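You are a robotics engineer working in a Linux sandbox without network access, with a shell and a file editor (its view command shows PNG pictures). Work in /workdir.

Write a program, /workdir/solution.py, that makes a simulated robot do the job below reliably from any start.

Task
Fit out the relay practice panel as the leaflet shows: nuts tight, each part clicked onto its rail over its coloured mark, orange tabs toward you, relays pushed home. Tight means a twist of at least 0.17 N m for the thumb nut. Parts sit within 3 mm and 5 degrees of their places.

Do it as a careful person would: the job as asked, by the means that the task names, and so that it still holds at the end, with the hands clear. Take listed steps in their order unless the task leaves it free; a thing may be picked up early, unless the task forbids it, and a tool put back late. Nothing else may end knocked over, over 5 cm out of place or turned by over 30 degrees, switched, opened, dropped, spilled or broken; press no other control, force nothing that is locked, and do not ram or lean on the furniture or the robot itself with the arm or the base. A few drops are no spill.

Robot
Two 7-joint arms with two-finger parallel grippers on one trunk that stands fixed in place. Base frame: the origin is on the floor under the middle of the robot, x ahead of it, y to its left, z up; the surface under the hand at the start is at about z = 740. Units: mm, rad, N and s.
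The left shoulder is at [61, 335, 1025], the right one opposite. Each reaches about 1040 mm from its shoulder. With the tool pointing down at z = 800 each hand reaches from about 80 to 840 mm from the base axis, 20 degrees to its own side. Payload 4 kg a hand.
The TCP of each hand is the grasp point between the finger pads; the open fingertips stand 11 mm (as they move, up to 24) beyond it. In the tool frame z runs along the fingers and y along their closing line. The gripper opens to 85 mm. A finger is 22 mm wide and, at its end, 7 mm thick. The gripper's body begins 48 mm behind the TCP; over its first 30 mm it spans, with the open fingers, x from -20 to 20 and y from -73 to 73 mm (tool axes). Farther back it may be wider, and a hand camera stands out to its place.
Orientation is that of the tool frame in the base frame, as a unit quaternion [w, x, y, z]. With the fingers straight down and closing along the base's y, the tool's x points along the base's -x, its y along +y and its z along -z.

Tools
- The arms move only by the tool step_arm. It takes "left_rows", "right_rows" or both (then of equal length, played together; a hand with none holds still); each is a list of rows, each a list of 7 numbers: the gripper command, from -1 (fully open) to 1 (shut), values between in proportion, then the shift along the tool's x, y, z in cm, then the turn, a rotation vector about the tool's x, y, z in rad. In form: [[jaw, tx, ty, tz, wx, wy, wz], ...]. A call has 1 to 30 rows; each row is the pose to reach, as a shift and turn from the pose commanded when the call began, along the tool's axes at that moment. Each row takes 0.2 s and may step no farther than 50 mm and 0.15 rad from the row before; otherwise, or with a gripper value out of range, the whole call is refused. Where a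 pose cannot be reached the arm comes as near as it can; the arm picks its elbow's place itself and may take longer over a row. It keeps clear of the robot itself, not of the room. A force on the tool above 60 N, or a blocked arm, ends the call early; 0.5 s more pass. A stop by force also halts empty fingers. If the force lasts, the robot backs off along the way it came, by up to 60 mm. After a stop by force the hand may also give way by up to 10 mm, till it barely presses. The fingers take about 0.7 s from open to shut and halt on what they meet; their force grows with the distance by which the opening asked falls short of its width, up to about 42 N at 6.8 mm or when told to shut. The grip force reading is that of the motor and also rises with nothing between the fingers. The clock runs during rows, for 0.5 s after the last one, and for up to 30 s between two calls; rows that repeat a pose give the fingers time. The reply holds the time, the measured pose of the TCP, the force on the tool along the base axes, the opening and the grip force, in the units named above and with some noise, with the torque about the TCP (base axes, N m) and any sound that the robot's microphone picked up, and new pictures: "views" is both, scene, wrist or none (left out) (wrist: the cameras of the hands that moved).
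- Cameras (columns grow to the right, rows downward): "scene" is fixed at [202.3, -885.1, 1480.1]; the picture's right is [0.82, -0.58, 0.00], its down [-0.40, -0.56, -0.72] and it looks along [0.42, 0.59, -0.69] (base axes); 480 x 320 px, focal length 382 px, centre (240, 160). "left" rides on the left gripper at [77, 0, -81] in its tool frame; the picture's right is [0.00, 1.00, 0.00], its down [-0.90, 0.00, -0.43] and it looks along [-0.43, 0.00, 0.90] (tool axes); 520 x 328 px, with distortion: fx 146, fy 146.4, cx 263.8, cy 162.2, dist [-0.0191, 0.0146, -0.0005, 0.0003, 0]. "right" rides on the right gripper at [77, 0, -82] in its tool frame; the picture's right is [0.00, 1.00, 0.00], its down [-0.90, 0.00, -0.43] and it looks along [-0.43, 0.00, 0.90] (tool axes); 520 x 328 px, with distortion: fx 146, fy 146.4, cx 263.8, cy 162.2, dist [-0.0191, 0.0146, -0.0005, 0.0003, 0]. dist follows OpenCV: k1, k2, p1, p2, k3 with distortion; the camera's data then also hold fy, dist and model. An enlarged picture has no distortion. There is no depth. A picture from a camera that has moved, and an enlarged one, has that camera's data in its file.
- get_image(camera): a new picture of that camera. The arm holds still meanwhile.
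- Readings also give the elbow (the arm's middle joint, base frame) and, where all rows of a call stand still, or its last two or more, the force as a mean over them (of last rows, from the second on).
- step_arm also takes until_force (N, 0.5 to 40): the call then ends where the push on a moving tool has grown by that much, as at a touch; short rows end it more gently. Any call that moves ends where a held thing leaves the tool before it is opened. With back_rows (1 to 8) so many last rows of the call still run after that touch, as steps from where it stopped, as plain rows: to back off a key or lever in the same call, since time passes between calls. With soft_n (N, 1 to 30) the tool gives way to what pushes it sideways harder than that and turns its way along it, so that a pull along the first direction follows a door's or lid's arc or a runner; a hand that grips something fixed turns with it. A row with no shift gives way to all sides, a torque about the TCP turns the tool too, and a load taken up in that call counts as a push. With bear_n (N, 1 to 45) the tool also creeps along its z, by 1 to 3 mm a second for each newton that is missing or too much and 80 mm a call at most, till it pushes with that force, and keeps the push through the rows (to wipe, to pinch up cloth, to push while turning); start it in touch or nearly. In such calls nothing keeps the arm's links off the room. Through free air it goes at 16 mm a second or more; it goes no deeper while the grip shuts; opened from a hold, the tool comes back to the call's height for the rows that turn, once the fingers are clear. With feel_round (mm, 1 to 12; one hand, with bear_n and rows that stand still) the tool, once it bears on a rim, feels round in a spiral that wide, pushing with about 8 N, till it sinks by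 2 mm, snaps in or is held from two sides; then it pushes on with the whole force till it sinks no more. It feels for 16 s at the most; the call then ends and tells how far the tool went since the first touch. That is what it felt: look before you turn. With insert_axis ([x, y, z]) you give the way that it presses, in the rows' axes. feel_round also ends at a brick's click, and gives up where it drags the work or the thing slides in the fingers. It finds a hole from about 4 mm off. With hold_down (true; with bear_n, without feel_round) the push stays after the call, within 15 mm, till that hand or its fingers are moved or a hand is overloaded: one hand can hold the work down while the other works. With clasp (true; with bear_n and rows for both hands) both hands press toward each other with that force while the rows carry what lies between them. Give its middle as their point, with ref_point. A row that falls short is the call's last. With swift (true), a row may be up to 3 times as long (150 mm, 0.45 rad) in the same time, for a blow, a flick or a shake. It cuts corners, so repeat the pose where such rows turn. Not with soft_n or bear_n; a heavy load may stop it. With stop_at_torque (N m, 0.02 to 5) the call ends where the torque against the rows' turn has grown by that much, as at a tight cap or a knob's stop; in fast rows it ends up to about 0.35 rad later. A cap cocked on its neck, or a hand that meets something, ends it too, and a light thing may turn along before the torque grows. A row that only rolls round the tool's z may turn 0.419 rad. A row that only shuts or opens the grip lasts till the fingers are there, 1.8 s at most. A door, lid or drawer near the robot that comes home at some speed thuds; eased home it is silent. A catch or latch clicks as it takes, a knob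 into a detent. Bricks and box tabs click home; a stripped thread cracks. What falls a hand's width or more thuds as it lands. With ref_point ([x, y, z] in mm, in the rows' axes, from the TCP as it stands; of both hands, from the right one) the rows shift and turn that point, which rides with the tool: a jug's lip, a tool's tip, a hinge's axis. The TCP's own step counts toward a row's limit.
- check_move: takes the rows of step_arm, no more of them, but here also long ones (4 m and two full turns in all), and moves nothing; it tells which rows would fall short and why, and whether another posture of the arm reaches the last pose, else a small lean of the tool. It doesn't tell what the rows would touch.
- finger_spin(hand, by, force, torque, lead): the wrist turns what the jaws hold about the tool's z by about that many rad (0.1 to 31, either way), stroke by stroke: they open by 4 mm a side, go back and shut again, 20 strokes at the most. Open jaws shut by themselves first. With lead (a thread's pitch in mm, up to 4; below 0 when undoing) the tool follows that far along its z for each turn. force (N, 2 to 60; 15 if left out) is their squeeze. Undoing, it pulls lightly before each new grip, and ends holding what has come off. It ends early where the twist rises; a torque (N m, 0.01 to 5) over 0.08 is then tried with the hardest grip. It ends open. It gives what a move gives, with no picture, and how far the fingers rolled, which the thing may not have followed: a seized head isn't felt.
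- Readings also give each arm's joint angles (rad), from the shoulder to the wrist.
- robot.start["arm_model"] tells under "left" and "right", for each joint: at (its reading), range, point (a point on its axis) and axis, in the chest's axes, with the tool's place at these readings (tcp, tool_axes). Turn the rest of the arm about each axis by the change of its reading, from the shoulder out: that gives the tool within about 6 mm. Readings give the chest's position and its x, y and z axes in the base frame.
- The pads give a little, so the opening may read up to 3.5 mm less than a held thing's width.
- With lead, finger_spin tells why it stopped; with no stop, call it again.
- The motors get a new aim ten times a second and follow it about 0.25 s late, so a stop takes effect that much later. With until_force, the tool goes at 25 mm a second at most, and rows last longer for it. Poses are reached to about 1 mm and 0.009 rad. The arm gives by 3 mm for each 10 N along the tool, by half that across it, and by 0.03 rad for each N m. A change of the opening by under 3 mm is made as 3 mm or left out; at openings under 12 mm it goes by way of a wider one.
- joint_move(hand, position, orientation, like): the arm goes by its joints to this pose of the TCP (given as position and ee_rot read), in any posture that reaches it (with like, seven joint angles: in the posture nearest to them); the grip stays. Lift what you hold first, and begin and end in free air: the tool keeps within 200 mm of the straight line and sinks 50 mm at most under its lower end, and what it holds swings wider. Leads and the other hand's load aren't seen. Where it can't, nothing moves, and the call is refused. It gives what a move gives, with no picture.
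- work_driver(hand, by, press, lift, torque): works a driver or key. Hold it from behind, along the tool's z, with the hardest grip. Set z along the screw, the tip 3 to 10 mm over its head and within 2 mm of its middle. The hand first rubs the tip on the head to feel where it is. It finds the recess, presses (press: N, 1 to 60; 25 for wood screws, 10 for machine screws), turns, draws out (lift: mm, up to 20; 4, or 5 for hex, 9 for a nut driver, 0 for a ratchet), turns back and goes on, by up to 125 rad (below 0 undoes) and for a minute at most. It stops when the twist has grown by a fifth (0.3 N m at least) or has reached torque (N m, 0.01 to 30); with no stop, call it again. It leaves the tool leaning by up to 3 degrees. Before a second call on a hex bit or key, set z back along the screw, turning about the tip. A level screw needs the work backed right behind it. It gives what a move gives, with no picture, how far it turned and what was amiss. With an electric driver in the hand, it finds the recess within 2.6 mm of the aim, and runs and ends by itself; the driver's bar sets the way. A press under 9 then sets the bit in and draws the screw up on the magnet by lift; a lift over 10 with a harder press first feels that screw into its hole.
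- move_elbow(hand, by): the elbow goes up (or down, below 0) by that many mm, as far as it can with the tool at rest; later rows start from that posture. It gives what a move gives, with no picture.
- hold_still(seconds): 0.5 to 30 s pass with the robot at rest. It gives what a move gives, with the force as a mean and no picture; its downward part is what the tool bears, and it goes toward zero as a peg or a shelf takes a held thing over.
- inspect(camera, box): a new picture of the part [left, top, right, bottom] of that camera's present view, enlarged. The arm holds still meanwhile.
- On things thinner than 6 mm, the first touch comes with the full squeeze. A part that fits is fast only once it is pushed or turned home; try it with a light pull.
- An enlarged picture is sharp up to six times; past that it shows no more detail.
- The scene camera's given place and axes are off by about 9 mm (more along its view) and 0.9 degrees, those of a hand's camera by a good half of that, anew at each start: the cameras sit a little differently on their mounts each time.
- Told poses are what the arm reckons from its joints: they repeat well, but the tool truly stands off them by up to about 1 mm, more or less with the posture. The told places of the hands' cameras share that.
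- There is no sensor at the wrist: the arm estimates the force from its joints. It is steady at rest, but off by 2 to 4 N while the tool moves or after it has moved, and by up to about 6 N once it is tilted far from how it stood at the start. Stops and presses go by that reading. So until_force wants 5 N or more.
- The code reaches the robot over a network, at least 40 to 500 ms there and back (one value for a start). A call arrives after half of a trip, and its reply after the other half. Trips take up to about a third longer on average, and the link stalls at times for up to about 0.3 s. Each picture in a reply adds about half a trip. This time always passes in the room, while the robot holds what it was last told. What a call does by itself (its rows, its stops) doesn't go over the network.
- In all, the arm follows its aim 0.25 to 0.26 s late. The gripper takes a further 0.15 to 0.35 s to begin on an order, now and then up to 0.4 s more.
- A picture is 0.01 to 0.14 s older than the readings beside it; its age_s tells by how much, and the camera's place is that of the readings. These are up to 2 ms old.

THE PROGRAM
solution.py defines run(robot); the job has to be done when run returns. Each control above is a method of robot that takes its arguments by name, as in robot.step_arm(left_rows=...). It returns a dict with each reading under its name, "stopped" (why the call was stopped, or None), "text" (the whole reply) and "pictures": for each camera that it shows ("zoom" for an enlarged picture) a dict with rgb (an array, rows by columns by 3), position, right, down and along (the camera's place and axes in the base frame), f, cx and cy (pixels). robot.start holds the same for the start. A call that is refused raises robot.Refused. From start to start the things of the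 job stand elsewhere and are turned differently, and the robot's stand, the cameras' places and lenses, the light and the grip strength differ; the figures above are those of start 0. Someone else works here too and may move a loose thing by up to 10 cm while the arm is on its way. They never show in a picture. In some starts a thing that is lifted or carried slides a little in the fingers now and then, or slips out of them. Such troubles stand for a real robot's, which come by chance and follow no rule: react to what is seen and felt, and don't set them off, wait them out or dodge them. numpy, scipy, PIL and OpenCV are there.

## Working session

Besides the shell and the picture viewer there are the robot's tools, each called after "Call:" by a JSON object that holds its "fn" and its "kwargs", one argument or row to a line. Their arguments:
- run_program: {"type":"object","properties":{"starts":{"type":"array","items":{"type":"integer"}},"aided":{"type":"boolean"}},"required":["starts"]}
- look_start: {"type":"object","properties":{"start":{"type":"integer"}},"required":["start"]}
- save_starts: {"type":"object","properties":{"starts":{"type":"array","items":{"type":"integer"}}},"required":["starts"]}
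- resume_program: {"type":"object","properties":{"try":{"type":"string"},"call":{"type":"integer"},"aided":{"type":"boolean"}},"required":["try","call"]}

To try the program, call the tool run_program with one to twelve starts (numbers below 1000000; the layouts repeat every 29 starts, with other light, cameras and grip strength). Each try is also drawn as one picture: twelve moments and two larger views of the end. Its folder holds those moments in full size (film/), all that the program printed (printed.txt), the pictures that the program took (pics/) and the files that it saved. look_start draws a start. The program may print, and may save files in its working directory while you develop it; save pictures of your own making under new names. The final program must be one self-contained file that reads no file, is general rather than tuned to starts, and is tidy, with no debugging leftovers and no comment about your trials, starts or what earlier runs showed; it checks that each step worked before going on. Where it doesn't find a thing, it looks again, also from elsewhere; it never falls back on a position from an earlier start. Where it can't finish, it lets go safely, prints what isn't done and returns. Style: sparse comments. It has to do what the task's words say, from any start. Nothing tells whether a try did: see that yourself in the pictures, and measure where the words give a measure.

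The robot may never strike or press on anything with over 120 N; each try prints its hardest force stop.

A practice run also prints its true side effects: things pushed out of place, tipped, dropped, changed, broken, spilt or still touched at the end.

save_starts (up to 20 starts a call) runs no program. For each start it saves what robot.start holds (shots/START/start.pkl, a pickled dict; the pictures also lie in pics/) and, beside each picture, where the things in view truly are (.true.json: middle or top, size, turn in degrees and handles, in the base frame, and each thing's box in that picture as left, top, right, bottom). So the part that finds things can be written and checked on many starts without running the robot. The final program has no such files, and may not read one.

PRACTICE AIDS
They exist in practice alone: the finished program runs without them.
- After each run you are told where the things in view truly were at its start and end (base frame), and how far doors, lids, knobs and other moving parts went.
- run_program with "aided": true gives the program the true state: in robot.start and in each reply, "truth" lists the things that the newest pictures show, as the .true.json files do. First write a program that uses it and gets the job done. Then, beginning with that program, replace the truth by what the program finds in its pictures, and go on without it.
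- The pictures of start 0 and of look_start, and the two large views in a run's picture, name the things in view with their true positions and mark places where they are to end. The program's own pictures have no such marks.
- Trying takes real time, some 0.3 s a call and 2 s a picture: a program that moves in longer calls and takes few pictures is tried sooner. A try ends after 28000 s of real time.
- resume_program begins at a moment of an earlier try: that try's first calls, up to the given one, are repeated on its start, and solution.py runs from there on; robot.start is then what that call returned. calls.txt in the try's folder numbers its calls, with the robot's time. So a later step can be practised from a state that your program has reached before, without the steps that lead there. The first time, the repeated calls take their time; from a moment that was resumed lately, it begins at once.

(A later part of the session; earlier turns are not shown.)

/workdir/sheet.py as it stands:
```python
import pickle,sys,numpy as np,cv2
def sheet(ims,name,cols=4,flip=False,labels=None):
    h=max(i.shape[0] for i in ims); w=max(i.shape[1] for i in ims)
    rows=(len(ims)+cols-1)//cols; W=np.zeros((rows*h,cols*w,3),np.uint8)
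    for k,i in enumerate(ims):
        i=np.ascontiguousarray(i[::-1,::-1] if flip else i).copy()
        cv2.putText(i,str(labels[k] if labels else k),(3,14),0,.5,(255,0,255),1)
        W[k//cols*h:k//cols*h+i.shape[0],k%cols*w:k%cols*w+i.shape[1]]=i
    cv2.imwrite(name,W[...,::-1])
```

Call:
{"fn": "run_program", "kwargs": {
  "starts": [75,76,97,98,99,100,101,102,103,119,165]
}}

```text
start 75: the program ran to its end; ended at 2477 s after 1125 calls; force stops 0; side effects: none; picture: runs/041_start75/film.png
truly, at the start (base frame, mm): perforated plate middle [508.0, 56.0, 760.0], turned -91.0 degrees; mounting rail middle [458.0, 256.0, 760.0], turned 1.0 degrees; mounting rail middle [457.0, 326.0, 760.0], turned 1.0 degrees; thumb nut middle [401.0, 477.0, 749.0], turned 3.0 degrees; thumb nut middle [362.0, 549.0, 749.0], turned 116.0 degrees; thumb nut middle [435.0, 410.0, 749.0], turned 110.0 degrees; thumb nut middle [345.0, 193.0, 749.0], turned 120.0 degrees; wide black relay base middle [341.0, -284.0, 754.0], turned -44.0 degrees; narrow black relay base middle [360.0, -1.0, 751.0], turned -161.0 degrees; grey relay base middle [396.0, -488.0, 754.0], turned 45.0 degrees; blue relay base middle [559.0, -306.0, 751.0], turned 3.0 degrees; circuit breaker middle [658.0, 392.0, 778.0], turned -114.0 degrees; earth bar middle [643.0, 300.0, 748.0], turned 107.0 degrees; grey terminal block middle [576.0, -210.0, 746.0], turned -145.0 degrees; blue terminal block middle [579.0, -116.0, 746.0], turned 174.0 degrees; red terminal block middle [387.0, -175.0, 746.0], turned 101.0 degrees
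truly, at the end (base frame, mm): perforated plate middle [507.0, 57.0, 760.0], turned -91.0 degrees; mounting rail middle [554.0, 56.0, 767.0], turned -91.0 degrees; mounting rail middle [461.0, 57.0, 767.0], turned -91.0 degrees; thumb nut middle [462.0, 166.0, 773.0], turned -68.0 degrees; thumb nut middle [556.0, 164.0, 773.0], turned -11.0 degrees; thumb nut middle [553.0, -52.0, 773.0], turned -148.0 degrees; thumb nut middle [459.0, -50.0, 773.0], turned -147.0 degrees; wide black relay base middle [457.0, 37.0, 777.0], turned -91.0 degrees; narrow black relay base middle [458.0, 126.0, 777.0], turned -91.0 degrees; grey relay base middle [456.0, -10.0, 777.0], turned -91.0 degrees; blue relay base middle [458.0, 83.0, 777.0], turned -91.0 degrees; circuit breaker middle [555.0, 126.0, 801.0], turned -91.0 degrees; earth bar middle [553.0, -10.0, 782.0], turned 89.0 degrees; grey terminal block middle [554.0, 63.0, 786.0], turned -91.0 degrees; blue terminal block middle [554.0, 37.0, 786.0], turned 89.0 degrees; red terminal block middle [555.0, 76.0, 786.0], turned 89.0 degrees
The panel is fitted out.

start 76: the program ran to its end; ended at 2358 s after 1192 calls; force stops 0; side effects: none; picture: runs/041_start76/film.png
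truly, at the start (base frame, mm): perforated plate middle [477.0, 99.0, 760.0], turned -89.0 degrees; mounting rail middle [488.0, 298.0, 760.0], turned 13.0 degrees; mounting rail middle [473.0, 366.0, 760.0], turned 13.0 degrees; thumb nut middle [318.0, 434.0, 749.0], turned 28.0 degrees; thumb nut middle [648.0, 421.0, 749.0], turned 41.0 degrees; thumb nut middle [362.0, 518.0, 749.0], turned 33.0 degrees; thumb nut middle [406.0, 459.0, 749.0], turned 97.0 degrees; wide black relay base middle [394.0, -278.0, 754.0], turned -72.0 degrees; narrow black relay base middle [458.0, -376.0, 751.0], turned -108.0 degrees; grey relay base middle [769.0, -134.0, 754.0], turned -91.0 degrees; blue relay base middle [371.0, -151.0, 751.0], turned -121.0 degrees; circuit breaker middle [567.0, 470.0, 778.0], turned -57.0 degrees; earth bar middle [616.0, 569.0, 748.0], turned 153.0 degrees; grey terminal block middle [553.0, -80.0, 746.0], turned 95.0 degrees; blue terminal block middle [343.0, -361.0, 746.0], turned -120.0 degrees; red terminal block middle [567.0, -337.0, 746.0], turned -148.0 degrees
truly, at the end (base frame, mm): perforated plate middle [477.0, 100.0, 760.0], turned -90.0 degrees; mounting rail middle [430.0, 100.0, 767.0], turned -89.0 degrees; mounting rail middle [524.0, 101.0, 767.0], turned -90.0 degrees; thumb nut middle [525.0, -7.0, 773.0], turned 105.0 degrees; thumb nut middle [431.0, -8.0, 773.0], turned 10.0 degrees; thumb nut middle [523.0, 209.0, 773.0], turned 73.0 degrees; thumb nut middle [429.0, 208.0, 773.0], turned -43.0 degrees; wide black relay base middle [427.0, 79.0, 777.0], turned -90.0 degrees; narrow black relay base middle [426.0, 168.0, 777.0], turned -90.0 degrees; grey relay base middle [427.0, 32.0, 777.0], turned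 -90.0 degrees; blue relay base middle [427.0, 125.0, 777.0], turned -90.0 degrees; circuit breaker middle [523.0, 171.0, 801.0], turned -90.0 degrees; earth bar middle [524.0, 35.0, 782.0], turned 90.0 degrees; grey terminal block middle [524.0, 107.0, 786.0], turned 90.0 degrees; blue terminal block middle [524.0, 81.0, 786.0], turned 91.0 degrees; red terminal block middle [524.0, 120.0, 786.0], turned 91.0 degrees
The panel is fitted out.

start 97: the program ran to its end; ended at 2673 s after 1190 calls; force stops 0; side effects: none; picture: runs/041_start97/film.png
truly, at the start (base frame, mm): perforated plate middle [530.0, 90.0, 760.0], turned -90.0 degrees; mounting rail middle [556.0, 272.0, 760.0], turned 4.0 degrees; mounting rail middle [551.0, 341.0, 760.0], turned 4.0 degrees; thumb nut middle [415.0, 604.0, 749.0], turned -38.0 degrees; thumb nut middle [387.0, 386.0, 749.0], turned 148.0 degrees; thumb nut middle [543.0, 582.0, 749.0], turned 142.0 degrees; thumb nut middle [606.0, 413.0, 749.0], turned 70.0 degrees; wide black relay base middle [723.0, -340.0, 754.0], turned 53.0 degrees; narrow black relay base middle [367.0, 6.0, 751.0], turned -19.0 degrees; grey relay base middle [392.0, -280.0, 754.0], turned -104.0 degrees; blue relay base middle [449.0, -181.0, 751.0], turned -72.0 degrees; circuit breaker middle [610.0, 483.0, 778.0], turned -63.0 degrees; earth bar middle [486.0, 478.0, 748.0], turned -170.0 degrees; grey terminal block middle [625.0, -163.0, 746.0], turned -158.0 degrees; blue terminal block middle [709.0, -178.0, 746.0], turned -21.0 degrees; red terminal block middle [397.0, -393.0, 746.0], turned -79.0 degrees
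truly, at the end (base frame, mm): perforated plate middle [530.0, 93.0, 760.0], turned -90.0 degrees; mounting rail middle [483.0, 92.0, 767.0], turned -90.0 degrees; mounting rail middle [578.0, 93.0, 767.0], turned 90.0 degrees; thumb nut middle [578.0, 200.0, 773.0], turned 38.0 degrees; thumb nut middle [482.0, -15.0, 773.0], turned 70.0 degrees; thumb nut middle [484.0, 201.0, 773.0], turned 12.0 degrees; thumb nut middle [576.0, -16.0, 773.0], turned 63.0 degrees; wide black relay base middle [480.0, 72.0, 777.0], turned -90.0 degrees; narrow black relay base middle [481.0, 161.0, 777.0], turned -91.0 degrees; grey relay base middle [480.0, 25.0, 777.0], turned -91.0 degrees; blue relay base middle [481.0, 118.0, 777.0], turned -90.0 degrees; circuit breaker middle [578.0, 162.0, 801.0], turned -90.0 degrees; earth bar middle [577.0, 26.0, 782.0], turned -90.0 degrees; grey terminal block middle [577.0, 99.0, 786.0], turned -90.0 degrees; blue terminal block middle [577.0, 73.0, 786.0], turned -90.0 degrees; red terminal block middle [578.0, 112.0, 786.0], turned 90.0 degrees
The panel is fitted out.

start 98: the program ran to its end; ended at 892 s after 371 calls; force stops 0; side effects: none; picture: runs/041_start98/film.png
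truly, at the start (base frame, mm): perforated plate middle [599.0, -8.0, 760.0], turned -10.0 degrees; mounting rail middle [562.0, 204.0, 760.0], turned 5.0 degrees; mounting rail middle [556.0, 274.0, 760.0], turned 5.0 degrees; thumb nut middle [566.0, 414.0, 749.0], turned -141.0 degrees; thumb nut middle [486.0, 510.0, 749.0], turned 103.0 degrees; thumb nut middle [403.0, 275.0, 749.0], turned 104.0 degrees; thumb nut middle [399.0, 123.0, 749.0], turned 111.0 degrees; wide black relay base middle [464.0, -382.0, 754.0], turned 30.0 degrees; narrow black relay base middle [404.0, -118.0, 751.0], turned 15.0 degrees; grey relay base middle [478.0, -486.0, 754.0], turned -154.0 degrees; blue relay base middle [396.0, -436.0, 751.0], turned -4.0 degrees; circuit breaker middle [708.0, 334.0, 778.0], turned -79.0 degrees; earth bar middle [483.0, 430.0, 748.0], turned -149.0 degrees; grey terminal block middle [680.0, -335.0, 746.0], turned -125.0 degrees; blue terminal block middle [681.0, -497.0, 746.0], turned -160.0 degrees; red terminal block middle [814.0, -242.0, 746.0], turned 1.0 degrees
truly, at the end (base frame, mm): perforated plate middle [567.0, -13.0, 760.0], turned -5.0 degrees; mounting rail middle [563.0, -59.0, 767.0], turned -5.0 degrees; mounting rail middle [570.0, 34.0, 767.0], turned -5.0 degrees; thumb nut middle [463.0, 43.0, 773.0], turned -113.0 degrees; thumb nut middle [500.0, 489.0, 749.0], turned 110.0 degrees; thumb nut middle [403.0, 275.0, 749.0], turned 104.0 degrees; thumb nut middle [399.0, 123.0, 749.0], turned 111.0 degrees; wide black relay base middle [464.0, -382.0, 754.0], turned 30.0 degrees; narrow black relay base middle [404.0, -118.0, 751.0], turned 15.0 degrees; grey relay base middle [478.0, -486.0, 754.0], turned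 -154.0 degrees; blue relay base middle [396.0, -436.0, 751.0], turned -4.0 degrees; circuit breaker middle [708.0, 334.0, 778.0], turned -79.0 degrees; earth bar middle [483.0, 430.0, 748.0], turned -149.0 degrees; grey terminal block middle [680.0, -335.0, 746.0], turned -125.0 degrees; blue terminal block middle [681.0, -497.0, 746.0], turned -160.0 degrees; red terminal block middle [814.0, -242.0, 746.0], turned 1.0 degrees
Stopped: it did not work. Not done: fit the thumb nut; fit the thumb nut; fit the thumb nut; fit the thumb nut; fit the circuit breaker; fit the earth bar; fit the red block; fit the grey block; fit the grey block; fit the blue block; fit the narrow black base; fit the blue base; fit the wide black base; fit the grey base; fit the clear relay; fit the clear relay; fit the amber relay; fit the timer; turn the orange tabs toward the robot

start 99: the program ran to its end; ended at 2827 s after 1188 calls; force stops 0; side effects: none; picture: runs/041_start99/film.png
truly, at the start (base frame, mm): perforated plate middle [485.0, 32.0, 760.0], turned -91.0 degrees; mounting rail middle [532.0, 253.0, 760.0], turned 10.0 degrees; mounting rail middle [520.0, 322.0, 760.0], turned 10.0 degrees; thumb nut middle [427.0, 491.0, 749.0], turned -150.0 degrees; thumb nut middle [389.0, 400.0, 749.0], turned 1.0 degrees; thumb nut middle [461.0, 443.0, 749.0], turned -161.0 degrees; thumb nut middle [358.0, 200.0, 749.0], turned 96.0 degrees; wide black relay base middle [388.0, -333.0, 754.0], turned 105.0 degrees; narrow black relay base middle [424.0, -165.0, 751.0], turned -179.0 degrees; grey relay base middle [591.0, -434.0, 754.0], turned -1.0 degrees; blue relay base middle [710.0, -168.0, 751.0], turned 59.0 degrees; circuit breaker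 middle [556.0, 431.0, 778.0], turned -64.0 degrees; earth bar middle [313.0, 436.0, 748.0], turned -38.0 degrees; grey terminal block middle [328.0, -176.0, 746.0], turned -23.0 degrees; blue terminal block middle [633.0, -36.0, 746.0], turned 12.0 degrees; red terminal block middle [479.0, -417.0, 746.0], turned 166.0 degrees
truly, at the end (base frame, mm): perforated plate middle [485.0, 33.0, 760.0], turned -91.0 degrees; mounting rail middle [438.0, 33.0, 767.0], turned -91.0 degrees; mounting rail middle [532.0, 32.0, 767.0], turned 89.0 degrees; thumb nut middle [534.0, 140.0, 773.0], turned -46.0 degrees; thumb nut middle [530.0, -76.0, 773.0], turned 154.0 degrees; thumb nut middle [441.0, 142.0, 773.0], turned -70.0 degrees; thumb nut middle [436.0, -74.0, 773.0], turned 63.0 degrees; wide black relay base middle [435.0, 13.0, 777.0], turned -91.0 degrees; narrow black relay base middle [437.0, 102.0, 777.0], turned -91.0 degrees; grey relay base middle [434.0, -34.0, 777.0], turned -91.0 degrees; blue relay base middle [436.0, 59.0, 777.0], turned -91.0 degrees; circuit breaker middle [534.0, 102.0, 801.0], turned -91.0 degrees; earth bar middle [531.0, -34.0, 782.0], turned -91.0 degrees; grey terminal block middle [532.0, 26.0, 786.0], turned 89.0 degrees; blue terminal block middle [532.0, 13.0, 786.0], turned 89.0 degrees; red terminal block middle [533.0, 52.0, 786.0], turned 89.0 degrees
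The panel is fitted out.

start 100: the program ran to its end; ended at 2584 s after 1112 calls; force stops 0; side effects: none; picture: runs/041_start100/film.png
truly, at the start (base frame, mm): perforated plate middle [606.0, 34.0, 760.0], turned 3.0 degrees; mounting rail middle [579.0, 245.0, 760.0], turned -3.0 degrees; mounting rail middle [583.0, 315.0, 760.0], turned -3.0 degrees; thumb nut middle [419.0, 331.0, 749.0], turned -6.0 degrees; thumb nut middle [432.0, 379.0, 749.0], turned -53.0 degrees; thumb nut middle [733.0, 215.0, 749.0], turned 177.0 degrees; thumb nut middle [441.0, 160.0, 749.0], turned -50.0 degrees; wide black relay base middle [503.0, -126.0, 754.0], turned 121.0 degrees; narrow black relay base middle [409.0, -88.0, 751.0], turned -32.0 degrees; grey relay base middle [429.0, -402.0, 754.0], turned 78.0 degrees; blue relay base middle [479.0, -210.0, 754.0], turned -88.0 degrees; circuit breaker middle [742.0, 391.0, 778.0], turned -122.0 degrees; earth bar middle [495.0, 451.0, 748.0], turned 119.0 degrees; grey terminal block middle [605.0, -431.0, 746.0], turned -17.0 degrees; blue terminal block middle [470.0, -277.0, 746.0], turned -176.0 degrees; red terminal block middle [842.0, -225.0, 746.0], turned -80.0 degrees
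truly, at the end (base frame, mm): perforated plate middle [582.0, 32.0, 760.0], turned -88.0 degrees; mounting rail middle [629.0, 34.0, 767.0], turned 92.0 degrees; mounting rail middle [536.0, 29.0, 767.0], turned -87.0 degrees; thumb nut middle [531.0, 138.0, 773.0], turned 95.0 degrees; thumb nut middle [625.0, 142.0, 773.0], turned 46.0 degrees; thumb nut middle [540.0, -78.0, 773.0], turned -54.0 degrees; thumb nut middle [634.0, -74.0, 773.0], turned 62.0 degrees; wide black relay base middle [533.0, 9.0, 777.0], turned -87.0 degrees; narrow black relay base middle [530.0, 98.0, 777.0], turned -88.0 degrees; grey relay base middle [535.0, -38.0, 777.0], turned -88.0 degrees; blue relay base middle [532.0, 55.0, 777.0], turned -88.0 degrees; circuit breaker middle [627.0, 104.0, 801.0], turned -87.0 degrees; earth bar middle [632.0, -32.0, 782.0], turned 93.0 degrees; grey terminal block middle [629.0, 40.0, 786.0], turned -87.0 degrees; blue terminal block middle [630.0, 14.0, 786.0], turned -87.0 degrees; red terminal block middle [629.0, 53.0, 786.0], turned 92.0 degrees
The panel is fitted out.

start 101: the program ran to its end; ended at 2424 s after 1085 calls; force stops 0; side effects: none; picture: runs/041_start101/film.png
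truly, at the start (base frame, mm): perforated plate middle [471.0, -6.0, 760.0], turned -68.0 degrees; mounting rail middle [468.0, 212.0, 760.0], turned 0.0 degrees; mounting rail middle [468.0, 282.0, 760.0], turned 0.0 degrees; thumb nut middle [326.0, 405.0, 749.0], turned 101.0 degrees; thumb nut middle [531.0, 461.0, 749.0], turned 51.0 degrees; thumb nut middle [320.0, 204.0, 749.0], turned 174.0 degrees; thumb nut middle [377.0, 437.0, 749.0], turned -158.0 degrees; wide black relay base middle [360.0, -312.0, 754.0], turned -106.0 degrees; narrow black relay base middle [377.0, -480.0, 751.0], turned -174.0 degrees; grey relay base middle [296.0, -416.0, 754.0], turned 0.0 degrees; blue relay base middle [415.0, -219.0, 751.0], turned 13.0 degrees; circuit breaker middle [487.0, 361.0, 778.0], turned -101.0 degrees; earth bar middle [699.0, 300.0, 748.0], turned -137.0 degrees; grey terminal block middle [552.0, -340.0, 746.0], turned -173.0 degrees; blue terminal block middle [558.0, -412.0, 746.0], turned 83.0 degrees; red terminal block middle [648.0, -473.0, 746.0], turned 76.0 degrees
truly, at the end (base frame, mm): perforated plate middle [479.0, -7.0, 760.0], turned -87.0 degrees; mounting rail middle [431.0, -9.0, 767.0], turned -87.0 degrees; mounting rail middle [526.0, -5.0, 767.0], turned 93.0 degrees; thumb nut middle [530.0, -113.0, 773.0], turned -88.0 degrees; thumb nut middle [521.0, 103.0, 773.0], turned -169.0 degrees; thumb nut middle [436.0, -117.0, 773.0], turned 156.0 degrees; thumb nut middle [427.0, 99.0, 773.0], turned -59.0 degrees; wide black relay base middle [430.0, -30.0, 777.0], turned -87.0 degrees; narrow black relay base middle [426.0, 59.0, 777.0], turned -88.0 degrees; grey relay base middle [432.0, -77.0, 777.0], turned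 -87.0 degrees; blue relay base middle [427.0, 16.0, 777.0], turned -87.0 degrees; circuit breaker middle [522.0, 65.0, 801.0], turned -87.0 degrees; earth bar middle [528.0, -71.0, 782.0], turned 94.0 degrees; grey terminal block middle [526.0, -11.0, 786.0], turned -87.0 degrees; blue terminal block middle [526.0, -24.0, 786.0], turned -87.0 degrees; red terminal block middle [525.0, 15.0, 786.0], turned 92.0 degrees
The panel is fitted out.

start 102: the program ran to its end; ended at 2738 s after 1103 calls; force stops 0; side effects: none; picture: runs/041_start102/film.png
truly, at the start (base frame, mm): perforated plate middle [619.0, 74.0, 760.0], turned -178.0 degrees; mounting rail middle [592.0, 245.0, 760.0], turned 4.0 degrees; mounting rail middle [587.0, 315.0, 760.0], turned 4.0 degrees; thumb nut middle [648.0, 570.0, 749.0], turned -177.0 degrees; thumb nut middle [440.0, 210.0, 749.0], turned -63.0 degrees; thumb nut middle [443.0, 133.0, 749.0], turned 142.0 degrees; thumb nut middle [604.0, 399.0, 749.0], turned -23.0 degrees; wide black relay base middle [674.0, -274.0, 754.0], turned -89.0 degrees; narrow black relay base middle [480.0, -403.0, 751.0], turned -86.0 degrees; grey relay base middle [559.0, -451.0, 754.0], turned 7.0 degrees; blue relay base middle [445.0, -25.0, 751.0], turned 158.0 degrees; circuit breaker middle [529.0, 419.0, 778.0], turned -120.0 degrees; earth bar middle [412.0, 454.0, 748.0], turned -136.0 degrees; grey terminal block middle [717.0, -88.0, 746.0], turned 70.0 degrees; blue terminal block middle [507.0, -192.0, 746.0], turned 11.0 degrees; red terminal block middle [769.0, -218.0, 746.0], turned -106.0 degrees
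truly, at the end (base frame, mm): perforated plate middle [606.0, 72.0, 760.0], turned -93.0 degrees; mounting rail middle [653.0, 68.0, 767.0], turned -93.0 degrees; mounting rail middle [559.0, 75.0, 767.0], turned 86.0 degrees; thumb nut middle [659.0, 177.0, 773.0], turned -84.0 degrees; thumb nut middle [646.0, -39.0, 773.0], turned 20.0 degrees; thumb nut middle [553.0, -33.0, 773.0], turned -24.0 degrees; thumb nut middle [566.0, 182.0, 773.0], turned -175.0 degrees; wide black relay base middle [555.0, 54.0, 777.0], turned -93.0 degrees; narrow black relay base middle [560.0, 142.0, 777.0], turned -93.0 degrees; grey relay base middle [552.0, 7.0, 777.0], turned -93.0 degrees; blue relay base middle [558.0, 100.0, 777.0], turned -93.0 degrees; circuit breaker middle [657.0, 139.0, 801.0], turned -93.0 degrees; earth bar middle [649.0, 3.0, 782.0], turned -93.0 degrees; grey terminal block middle [653.0, 75.0, 786.0], turned -93.0 degrees; blue terminal block middle [652.0, 49.0, 786.0], turned -94.0 degrees; red terminal block middle [654.0, 88.0, 786.0], turned 86.0 degrees
The panel is fitted out.

start 103: the program ran to its end; ended at 2387 s after 1087 calls; force stops 0; side effects: none; picture: runs/041_start103/film.png
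truly, at the start (base frame, mm): perforated plate middle [580.0, 51.0, 760.0], turned -99.0 degrees; mounting rail middle [575.0, 240.0, 760.0], turned 0.0 degrees; mounting rail middle [575.0, 310.0, 760.0], turned 0.0 degrees; thumb nut middle [676.0, 543.0, 749.0], turned 43.0 degrees; thumb nut middle [609.0, 391.0, 749.0], turned 90.0 degrees; thumb nut middle [728.0, 317.0, 749.0], turned 110.0 degrees; thumb nut middle [515.0, 388.0, 749.0], turned 24.0 degrees; wide black relay base middle [450.0, -324.0, 754.0], turned 121.0 degrees; narrow black relay base middle [737.0, -276.0, 751.0], turned 121.0 degrees; grey relay base middle [539.0, -451.0, 754.0], turned -156.0 degrees; blue relay base middle [403.0, -58.0, 751.0], turned 43.0 degrees; circuit breaker middle [727.0, 387.0, 778.0], turned -109.0 degrees; earth bar middle [412.0, 187.0, 748.0], turned -93.0 degrees; grey terminal block middle [671.0, -451.0, 746.0], turned -176.0 degrees; blue terminal block middle [668.0, -364.0, 746.0], turned 35.0 degrees; red terminal block middle [466.0, -193.0, 746.0], turned -20.0 degrees
truly, at the end (base frame, mm): perforated plate middle [573.0, 54.0, 760.0], turned -93.0 degrees; mounting rail middle [620.0, 51.0, 767.0], turned -93.0 degrees; mounting rail middle [526.0, 55.0, 767.0], turned 87.0 degrees; thumb nut middle [625.0, 160.0, 773.0], turned 2.0 degrees; thumb nut middle [531.0, 164.0, 773.0], turned 154.0 degrees; thumb nut middle [521.0, -52.0, 773.0], turned 45.0 degrees; thumb nut middle [615.0, -56.0, 773.0], turned 118.0 degrees; wide black relay base middle [522.0, 35.0, 777.0], turned -93.0 degrees; narrow black relay base middle [526.0, 124.0, 777.0], turned -93.0 degrees; grey relay base middle [520.0, -12.0, 777.0], turned -93.0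 degrees; blue relay base middle [524.0, 81.0, 777.0], turned -93.0 degrees; circuit breaker middle [623.0, 122.0, 801.0], turned -93.0 degrees; earth bar middle [617.0, -14.0, 782.0], turned -93.0 degrees; grey terminal block middle [620.0, 58.0, 786.0], turned 88.0 degrees; blue terminal block middle [619.0, 32.0, 786.0], turned 87.0 degrees; red terminal block middle [621.0, 71.0, 786.0], turned 88.0 degrees
The panel is fitted out.

start 119: the program ran to its end; ended at 2519 s after 1159 calls; force stops 0; side effects: none; picture: runs/041_start119/film.png
truly, at the start (base frame, mm): perforated plate middle [505.0, -6.0, 760.0], turned -94.0 degrees; mounting rail middle [492.0, 203.0, 760.0], turned -9.0 degrees; mounting rail middle [503.0, 272.0, 760.0], turned -9.0 degrees; thumb nut middle [334.0, 420.0, 749.0], turned -169.0 degrees; thumb nut middle [317.0, 522.0, 749.0], turned 29.0 degrees; thumb nut middle [352.0, 277.0, 749.0], turned -157.0 degrees; thumb nut middle [504.0, 432.0, 749.0], turned 41.0 degrees; wide black relay base middle [346.0, -129.0, 754.0], turned -15.0 degrees; narrow black relay base middle [568.0, -202.0, 751.0], turned 108.0 degrees; grey relay base middle [388.0, -468.0, 754.0], turned 149.0 degrees; blue relay base middle [420.0, -224.0, 751.0], turned -176.0 degrees; circuit breaker middle [534.0, 350.0, 778.0], turned -88.0 degrees; earth bar middle [598.0, 410.0, 748.0], turned -92.0 degrees; grey terminal block middle [635.0, -186.0, 746.0], turned -29.0 degrees; blue terminal block middle [552.0, -475.0, 746.0], turned 11.0 degrees; red terminal block middle [395.0, -331.0, 746.0], turned -14.0 degrees
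truly, at the end (base frame, mm): perforated plate middle [501.0, -1.0, 760.0], turned -92.0 degrees; mounting rail middle [454.0, 1.0, 767.0], turned -92.0 degrees; mounting rail middle [548.0, -3.0, 767.0], turned -92.0 degrees; thumb nut middle [457.0, 109.0, 773.0], turned -90.0 degrees; thumb nut middle [451.0, -107.0, 773.0], turned 45.0 degrees; thumb nut middle [544.0, -110.0, 773.0], turned 47.0 degrees; thumb nut middle [551.0, 106.0, 773.0], turned 168.0 degrees; wide black relay base middle [450.0, -20.0, 777.0], turned -91.0 degrees; narrow black relay base middle [453.0, 69.0, 777.0], turned -92.0 degrees; grey relay base middle [449.0, -67.0, 777.0], turned -92.0 degrees; blue relay base middle [452.0, 26.0, 777.0], turned -92.0 degrees; circuit breaker middle [550.0, 68.0, 801.0], turned -91.0 degrees; earth bar middle [546.0, -68.0, 782.0], turned 88.0 degrees; grey terminal block middle [548.0, -8.0, 786.0], turned 88.0 degrees; blue terminal block middle [547.0, -21.0, 786.0], turned 89.0 degrees; red terminal block middle [548.0, 18.0, 786.0], turned 88.0 degrees
The panel is fitted out.

start 165: the program ran to its end; ended at 2439 s after 1206 calls; force stops 0; side effects: none; picture: runs/041_start165/film.png
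truly, at the start (base frame, mm): perforated plate middle [669.0, -40.0, 760.0], turned 89.0 degrees; mounting rail middle [623.0, 143.0, 760.0], turned -3.0 degrees; mounting rail middle [627.0, 213.0, 760.0], turned -3.0 degrees; thumb nut middle [502.0, 376.0, 749.0], turned 22.0 degrees; thumb nut middle [818.0, 307.0, 749.0], turned 42.0 degrees; thumb nut middle [678.0, 408.0, 749.0], turned 96.0 degrees; thumb nut middle [477.0, 279.0, 749.0], turned 83.0 degrees; wide black relay base middle [660.0, -571.0, 754.0], turned -123.0 degrees; narrow black relay base middle [495.0, 1.0, 751.0], turned -144.0 degrees; grey relay base middle [508.0, -309.0, 754.0], turned 78.0 degrees; blue relay base middle [769.0, -550.0, 751.0], turned -17.0 degrees; circuit breaker middle [717.0, 300.0, 778.0], turned -115.0 degrees; earth bar middle [582.0, 321.0, 748.0], turned 161.0 degrees; grey terminal block middle [500.0, -415.0, 746.0], turned -166.0 degrees; blue terminal block middle [738.0, -303.0, 746.0], turned -173.0 degrees; red terminal block middle [821.0, -400.0, 746.0], turned 133.0 degrees
truly, at the end (base frame, mm): perforated plate middle [655.0, -44.0, 760.0], turned -92.0 degrees; mounting rail middle [703.0, -46.0, 767.0], turned 88.0 degrees; mounting rail middle [608.0, -41.0, 767.0], turned 87.0 degrees; thumb nut middle [698.0, -154.0, 773.0], turned -137.0 degrees; thumb nut middle [612.0, 66.0, 773.0], turned -102.0 degrees; thumb nut middle [706.0, 62.0, 773.0], turned -87.0 degrees; thumb nut middle [604.0, -150.0, 773.0], turned 111.0 degrees; wide black relay base middle [604.0, -63.0, 777.0], turned -92.0 degrees; narrow black relay base middle [608.0, 26.0, 777.0], turned -92.0 degrees; grey relay base middle [603.0, -110.0, 777.0], turned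 -92.0 degrees; blue relay base middle [606.0, -17.0, 777.0], turned -92.0 degrees; circuit breaker middle [705.0, 24.0, 801.0], turned -92.0 degrees; earth bar middle [700.0, -112.0, 782.0], turned 88.0 degrees; grey terminal block middle [702.0, -39.0, 786.0], turned 87.0 degrees; blue terminal block middle [701.0, -65.0, 786.0], turned 88.0 degrees; red terminal block middle [703.0, -26.0, 786.0], turned 88.0 degrees
The panel is fitted out.
```

```bash
cd /workdir && md5sum solution.py solution_v9_clean.py.bak; ls runs/041_start98; sed -n '225,371p' runs/041_start98/calls.txt | cut -c1-200 | grep -v "step_arm" | head -70
```

```text
e93c47c9705345d3d27dfc22dbb82bee  solution.py
e93c47c9705345d3d27dfc22dbb82bee  solution_v9_clean.py.bak
calls.txt
film
film.png
pics
printed.txt
solution.py
226 424.4 s hold_still
227 425.8 s hold_still
231 434.0 s inspect
233 436.7 s inspect
235 439.2 s inspect
237 441.9 s inspect
239 449.6 s inspect
241 452.0 s inspect
247 463.0 s inspect
249 467.0 s inspect
250 467.9 s inspect
253 472.5 s inspect
254 473.4 s inspect
260 482.9 s inspect
261 483.9 s inspect
263 486.1 s inspect
264 487.1 s inspect
268 556.0 s finger_spin
273 572.8 s inspect
274 573.7 s inspect
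278 644.0 s finger_spin
282 650.3 s inspect
283 651.2 s inspect
287 683.5 s finger_spin
291 689.5 s inspect
292 690.4 s inspect
296 707.2 s finger_spin
300 713.0 s inspect
301 714.0 s inspect
305 725.7 s finger_spin
309 731.7 s inspect
310 732.5 s inspect
314 751.1 s finger_spin
318 757.1 s inspect
319 758.0 s inspect
323 769.9 s finger_spin
327 775.7 s inspect
328 776.7 s inspect
332 788.4 s finger_spin
336 794.1 s inspect
337 795.0 s inspect
341 813.0 s finger_spin
345 819.7 s inspect
346 820.7 s inspect
350 832.6 s finger_spin
354 838.8 s inspect
355 839.7 s inspect
359 858.3 s finger_spin
363 864.7 s inspect
364 865.5 s inspect
368 883.9 s finger_spin
```

```bash
cd /workdir && cat seq.py; cat src/c_vision.py | sed -n 1,200p
```

```text
import sys,glob,os,cv2,numpy as np
from sheet import sheet
d,a,b=sys.argv[1],int(sys.argv[2]),int(sys.argv[3]); sc=float(sys.argv[4]) if len(sys.argv)>4 else 0.4
n=lambda f:int(os.path.basename(f).split('_')[0])
fs=[f for f in sorted(glob.glob(f'runs/{d}/pics/*_zoom.png'),key=n) if a<=n(f)<=b]
ims=[cv2.resize(cv2.imread(f)[...,::-1],None,fx=sc,fy=sc,interpolation=cv2.INTER_AREA) for f in fs]
sheet(ims,'v/seq.png',cols=int(1700/(520*sc)),flip=True,labels=[n(f) for f in fs]); print(len(fs))


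# ---------------------------------------------------------------- pictures

def sample(image, pixels):
    pixels = np.asarray(pixels, np.float32)
    grid = pixels if pixels.ndim == 3 else pixels[None]
    values = cv2.remap(image, grid, None, cv2.INTER_LINEAR)
    return values if pixels.ndim == 3 else values[0]


def gradients(image):
    smooth = cv2.GaussianBlur(image.astype(np.float32), (0, 0), 0.7)
    return [cv2.Sobel(smooth, cv2.CV_32F, 1 - k, k, scale=1 / 8) for k in (0, 1)]


def tint(rgb):
    """Log red over green, log blue over green, and log green."""
    red, green, blue = np.moveaxis(np.log(np.asarray(rgb, np.float32) + 8), -1, 0)
    return np.stack([red - green, blue - green, green], -1)


def exposed_alike(old, new):
    """Two pictures of one scene, brought to the same brightness and clipped at the same level."""
    gain = np.median(((new + 1.0) / (old + 1.0))[(np.maximum(old, new) < 245).all(2)], axis=0)
    return [np.minimum(rgb, 250 * np.minimum(gain, 1)) for rgb in (old * gain, new)]


def told_pose(picture):
    axes = np.c_[picture["right"], picture["down"], picture["along"]]
    return pose(picture["position"], Rotation.from_matrix(axes).as_matrix())


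class View:
    """An enlarged picture, its camera, and the things known to stand in the way."""

    def __init__(self, picture, camera, tool, blockers, wood=0.0):
        self.rgb = picture["rgb"]
        self.f = picture["f"]
        self.centre = np.array([picture["cx"], picture["cy"]]) - 0.5
        self.size = np.array(self.rgb.shape[1::-1])
        self.camera, self.tool, self.blockers = camera, tool, list(blockers)
        self.wood = wood

    @functools.lru_cache(6)
    def gradients(self):
        return gradients(self.rgb)

    def odd(self):
        """Where the picture shows something other than bare wood."""
        tints = tint(cv2.GaussianBlur(self.rgb, (0, 0), 1.2)) - self.wood
        slope = np.hypot(*(cv2.Sobel(tints[..., 2], -1, 1 - k, k, scale=1 / 8) for k in (0, 1)))
        slope *= min(2.0, self.scale(self.ground(self.size / 2, TABLE)))
        around = cv2.resize(tint(cv2.medianBlur(self.rgb[::8, ::8].copy(), 25)), self.rgb.shape[1::-1]) - self.wood
        pale = ((tints - around) @ np.float32([(-1, 1, 0.6), (-1, 1, 0)]).T > (0.2, 0.09)).all(2)
        odd = (np.hypot(1.3 * tints[..., 0], tints[..., 1]) > 0.17) | (slope > 0.07) | pale
        return cv2.morphologyEx(odd.astype(np.uint8), cv2.MORPH_CLOSE, np.ones((5, 5)))

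    def colour(self, mask):
        """The tint within a mask, against that of the table."""
        bare = self.rgb[::4, ::4][self.odd[::4, ::4] == 0]
        table = np.median(tint(bare), axis=0) if len(bare) > 300 else self.wood
        return np.median(tint(self.rgb[mask > 0]), axis=0) - table if mask.any() else np.zeros(3)

    def carried(self, step):
        """This picture, after the camera and all that it showed have moved by step."""
        view = copy.copy(self)
        view.camera, view.tool = step @ self.camera, step @ self.tool
        view.blockers = [(shape, step @ frame) for shape, frame in self.blockers]
        return view

    def project(self, points):
        local = apply(inv(self.camera), points)
        return self.f * local[..., :2] / np.maximum(local[..., 2:], 1) + self.centre

    def ground(self, pixels, z):
        flat = (np.asarray(pixels, float) - self.centre) / self.f
        rays = flat @ self.camera[:3, :2].T + self.camera[:3, 2]
        return self.camera[:3, 3] + rays * (z - self.camera[2, 3]) / np.minimum(rays[..., 2:], -1e-3)

    def flatten(self, points, z):
        """Where points appear on the level z."""
        eye = self.camera[:3, 3]
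        return (eye + (points - eye) * (z - eye[2]) / (points[..., 2:] - eye[2]))[..., :2]

    def covers(self, pixels):
        return ((pixels > 2) & (pixels < self.size - 3)).all(axis=-1)

    def scale(self, point):
        """Pixels for each mm at that point."""
        return self.f / max(apply(inv(self.camera), point)[2], 20)

    def shows(self, points):
        seen = self.covers(self.project(points))
        for shape, frame in self.blockers:
            back = inv(frame)
            seen[seen] = ~shape.hides(apply(back, self.camera[:3, 3]), apply(back, points[seen]), grow=0.5)
        return seen

    def shows_on(self, shape, frame, points):
        seen = ~shape.hides(apply(inv(frame), self.camera[:3, 3]), points)
        seen[seen] = self.shows(apply(frame, points[seen]))
        return seen

    def edges(self, shape, frame):
        """The visible edge points of a shape: place, pixel and normal in the picture."""
        points, tangents = shape.edges(apply(inv(frame), self.camera[:3, 3]))
        seen = self.shows_on(shape, frame, points)
        places = apply(frame, points[seen])
        pixels = self.project(places)
        run = unit(self.project(apply(frame, (points + tangents)[seen])) - pixels)
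        return places, pixels, run[:, ::-1] * (1, -1)

    def nearest_edges(self, pixels, normals, reach):
        """Distance along each normal to the likeliest edge, and its weight."""
        steps = np.arange(-np.ceil(reach) - 1, np.ceil(reach) + 2)
        probes = pixels[:, None] + steps[:, None] * normals[:, None]
        gx, gy = (sample(g, probes) for g in self.gradients())
        nx, ny = normals[:, 0, None, None], normals[:, 1, None, None]
        across = np.linalg.norm(gx * nx + gy * ny, axis=2)
        sharp = np.maximum(across - 1.5 * np.linalg.norm(gx * ny - gy * nx, axis=2), 0)[:, 1:-1]
        left, mid, right = across[:, :-2], across[:, 1:-1], across[:, 2:]
        weight = ((mid >= left) & (mid > right)) * sharp ** 2 / (sharp ** 2 + 25)
        where = steps[1:-1] + 0.5 * (left - right) / np.minimum(left + right - 2 * mid, -1e-6)
        best = np.argmax(weight * sharp ** 0.2 * np.exp(-(steps[1:-1] / reach) ** 2), axis=1)
        rows = np.arange(len(pixels))
        return np.clip(where[rows, best], steps[0], steps[-1]), weight[rows, best]

    def outline(self, shape, frame):
        mask = np.zeros(self.rgb.shape[:2], np.uint8)
        for solid in shape.solids:
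            corners = apply(frame, solid)
            depths = apply(inv(self.camera), corners)[:, 2] - 5
            cuts = [(a * far - b * near) / (far - near) for a, near in zip(corners, depths) if near <= 0
                    for b, far in zip(corners, depths) if far > 0]
            if depths.max() > 0:
                corners = np.vstack([corners[depths > 0], *cuts])
                cv2.fillConvexPoly(mask, cv2.convexHull(self.project(corners).round().astype(np.int32)), 1)
        return mask


def edge_score(shape, frame, views, within=0.45):
    """The share of a shape's visible edges that the pictures confirm."""
    votes = []
    for view in views:
        _, pixels, normals = view.edges(shape, frame)
        if len(pixels):
            slack = max(1.0, within * view.scale(frame[:3, 3]))
            miss, weight = view.nearest_edges(pixels, normals, slack)
            votes.extend(weight * np.exp(-(miss / slack) ** 4))
    return np.sum(votes) / max(len(votes), 25)


ON_TABLE = (20, 20, 0.01, 1e-4, 1e-4, 0.5)
NEAR_LEVEL = (20, 20, 1, 0.003, 0.003, 0.2)
FREE = (20, 20, 20, 0.2, 0.2, 0.2)


def best_of(scored):
    return max(scored, key=lambda item: item[1])


def fit(shape, guess, views, spread=ON_TABLE, axes=np.eye(3), reach=3.0):
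    """Moves a shape onto the edges in the pictures. spread: how freely it shifts and turns in axes."""
    pivot = pose(apply(guess, shape.middle), axes)
    frame, total = guess, np.zeros(6)
    prior = np.diag(1 / np.square(spread))
    for span in np.geomspace(reach, 0.4, 7):
        rows, misses, weights, limits = [], [], [], []
        for view in views:
            places, pixels, normals = view.edges(shape, frame)
            if len(places) < 5:
                continue
            limit = max(1.5, span * view.scale(pivot[:3, 3]))
            miss, weight = view.nearest_edges(pixels, normals, limit)
            push = np.stack([((view.project(places + 0.1 * a) - pixels) * normals).sum(1) * 10 for a in axes.T], 1)
            rows.append(np.c_[push, np.cross(apply(inv(pivot), places), push)])
            misses.append(miss)
            weights.append(weight)
            limits.append(np.full(len(miss), limit))
        if not rows:
            return guess, 0.0
        rows, misses, weights, limits = map(np.concatenate, (rows, misses, weights, limits))
        step = np.zeros(6)
        for soft in (1.0, 0.5, 0.35, 0.35):
            weighted = rows.T * weights / (1 + ((misses - rows @ step) / (soft * limits)) ** 2) ** 2
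            step = np.linalg.solve(weighted @ rows + prior, weighted @ misses - prior @ total)
        total += step
        frame = pivot @ nudge(total) @ inv(pivot) @ guess
    return frame, edge_score(shape, frame, views)


def fit_in_hand(shape, guess, view):
    """The pose of a part between the pads, where it may have slid. One picture tells small changes of depth poorly."""
    axes, middle = view.tool[:3, :3], apply(guess, shape.middle)
    ray = unit(middle - view.camera[:3, 3])
    roll = 0.2 if shape is RAIL else 1e-4

    def refit(frame):
```

```bash
cd /workdir && python3 seq.py 041_start98 249 366 0.54
```

```text
31
```

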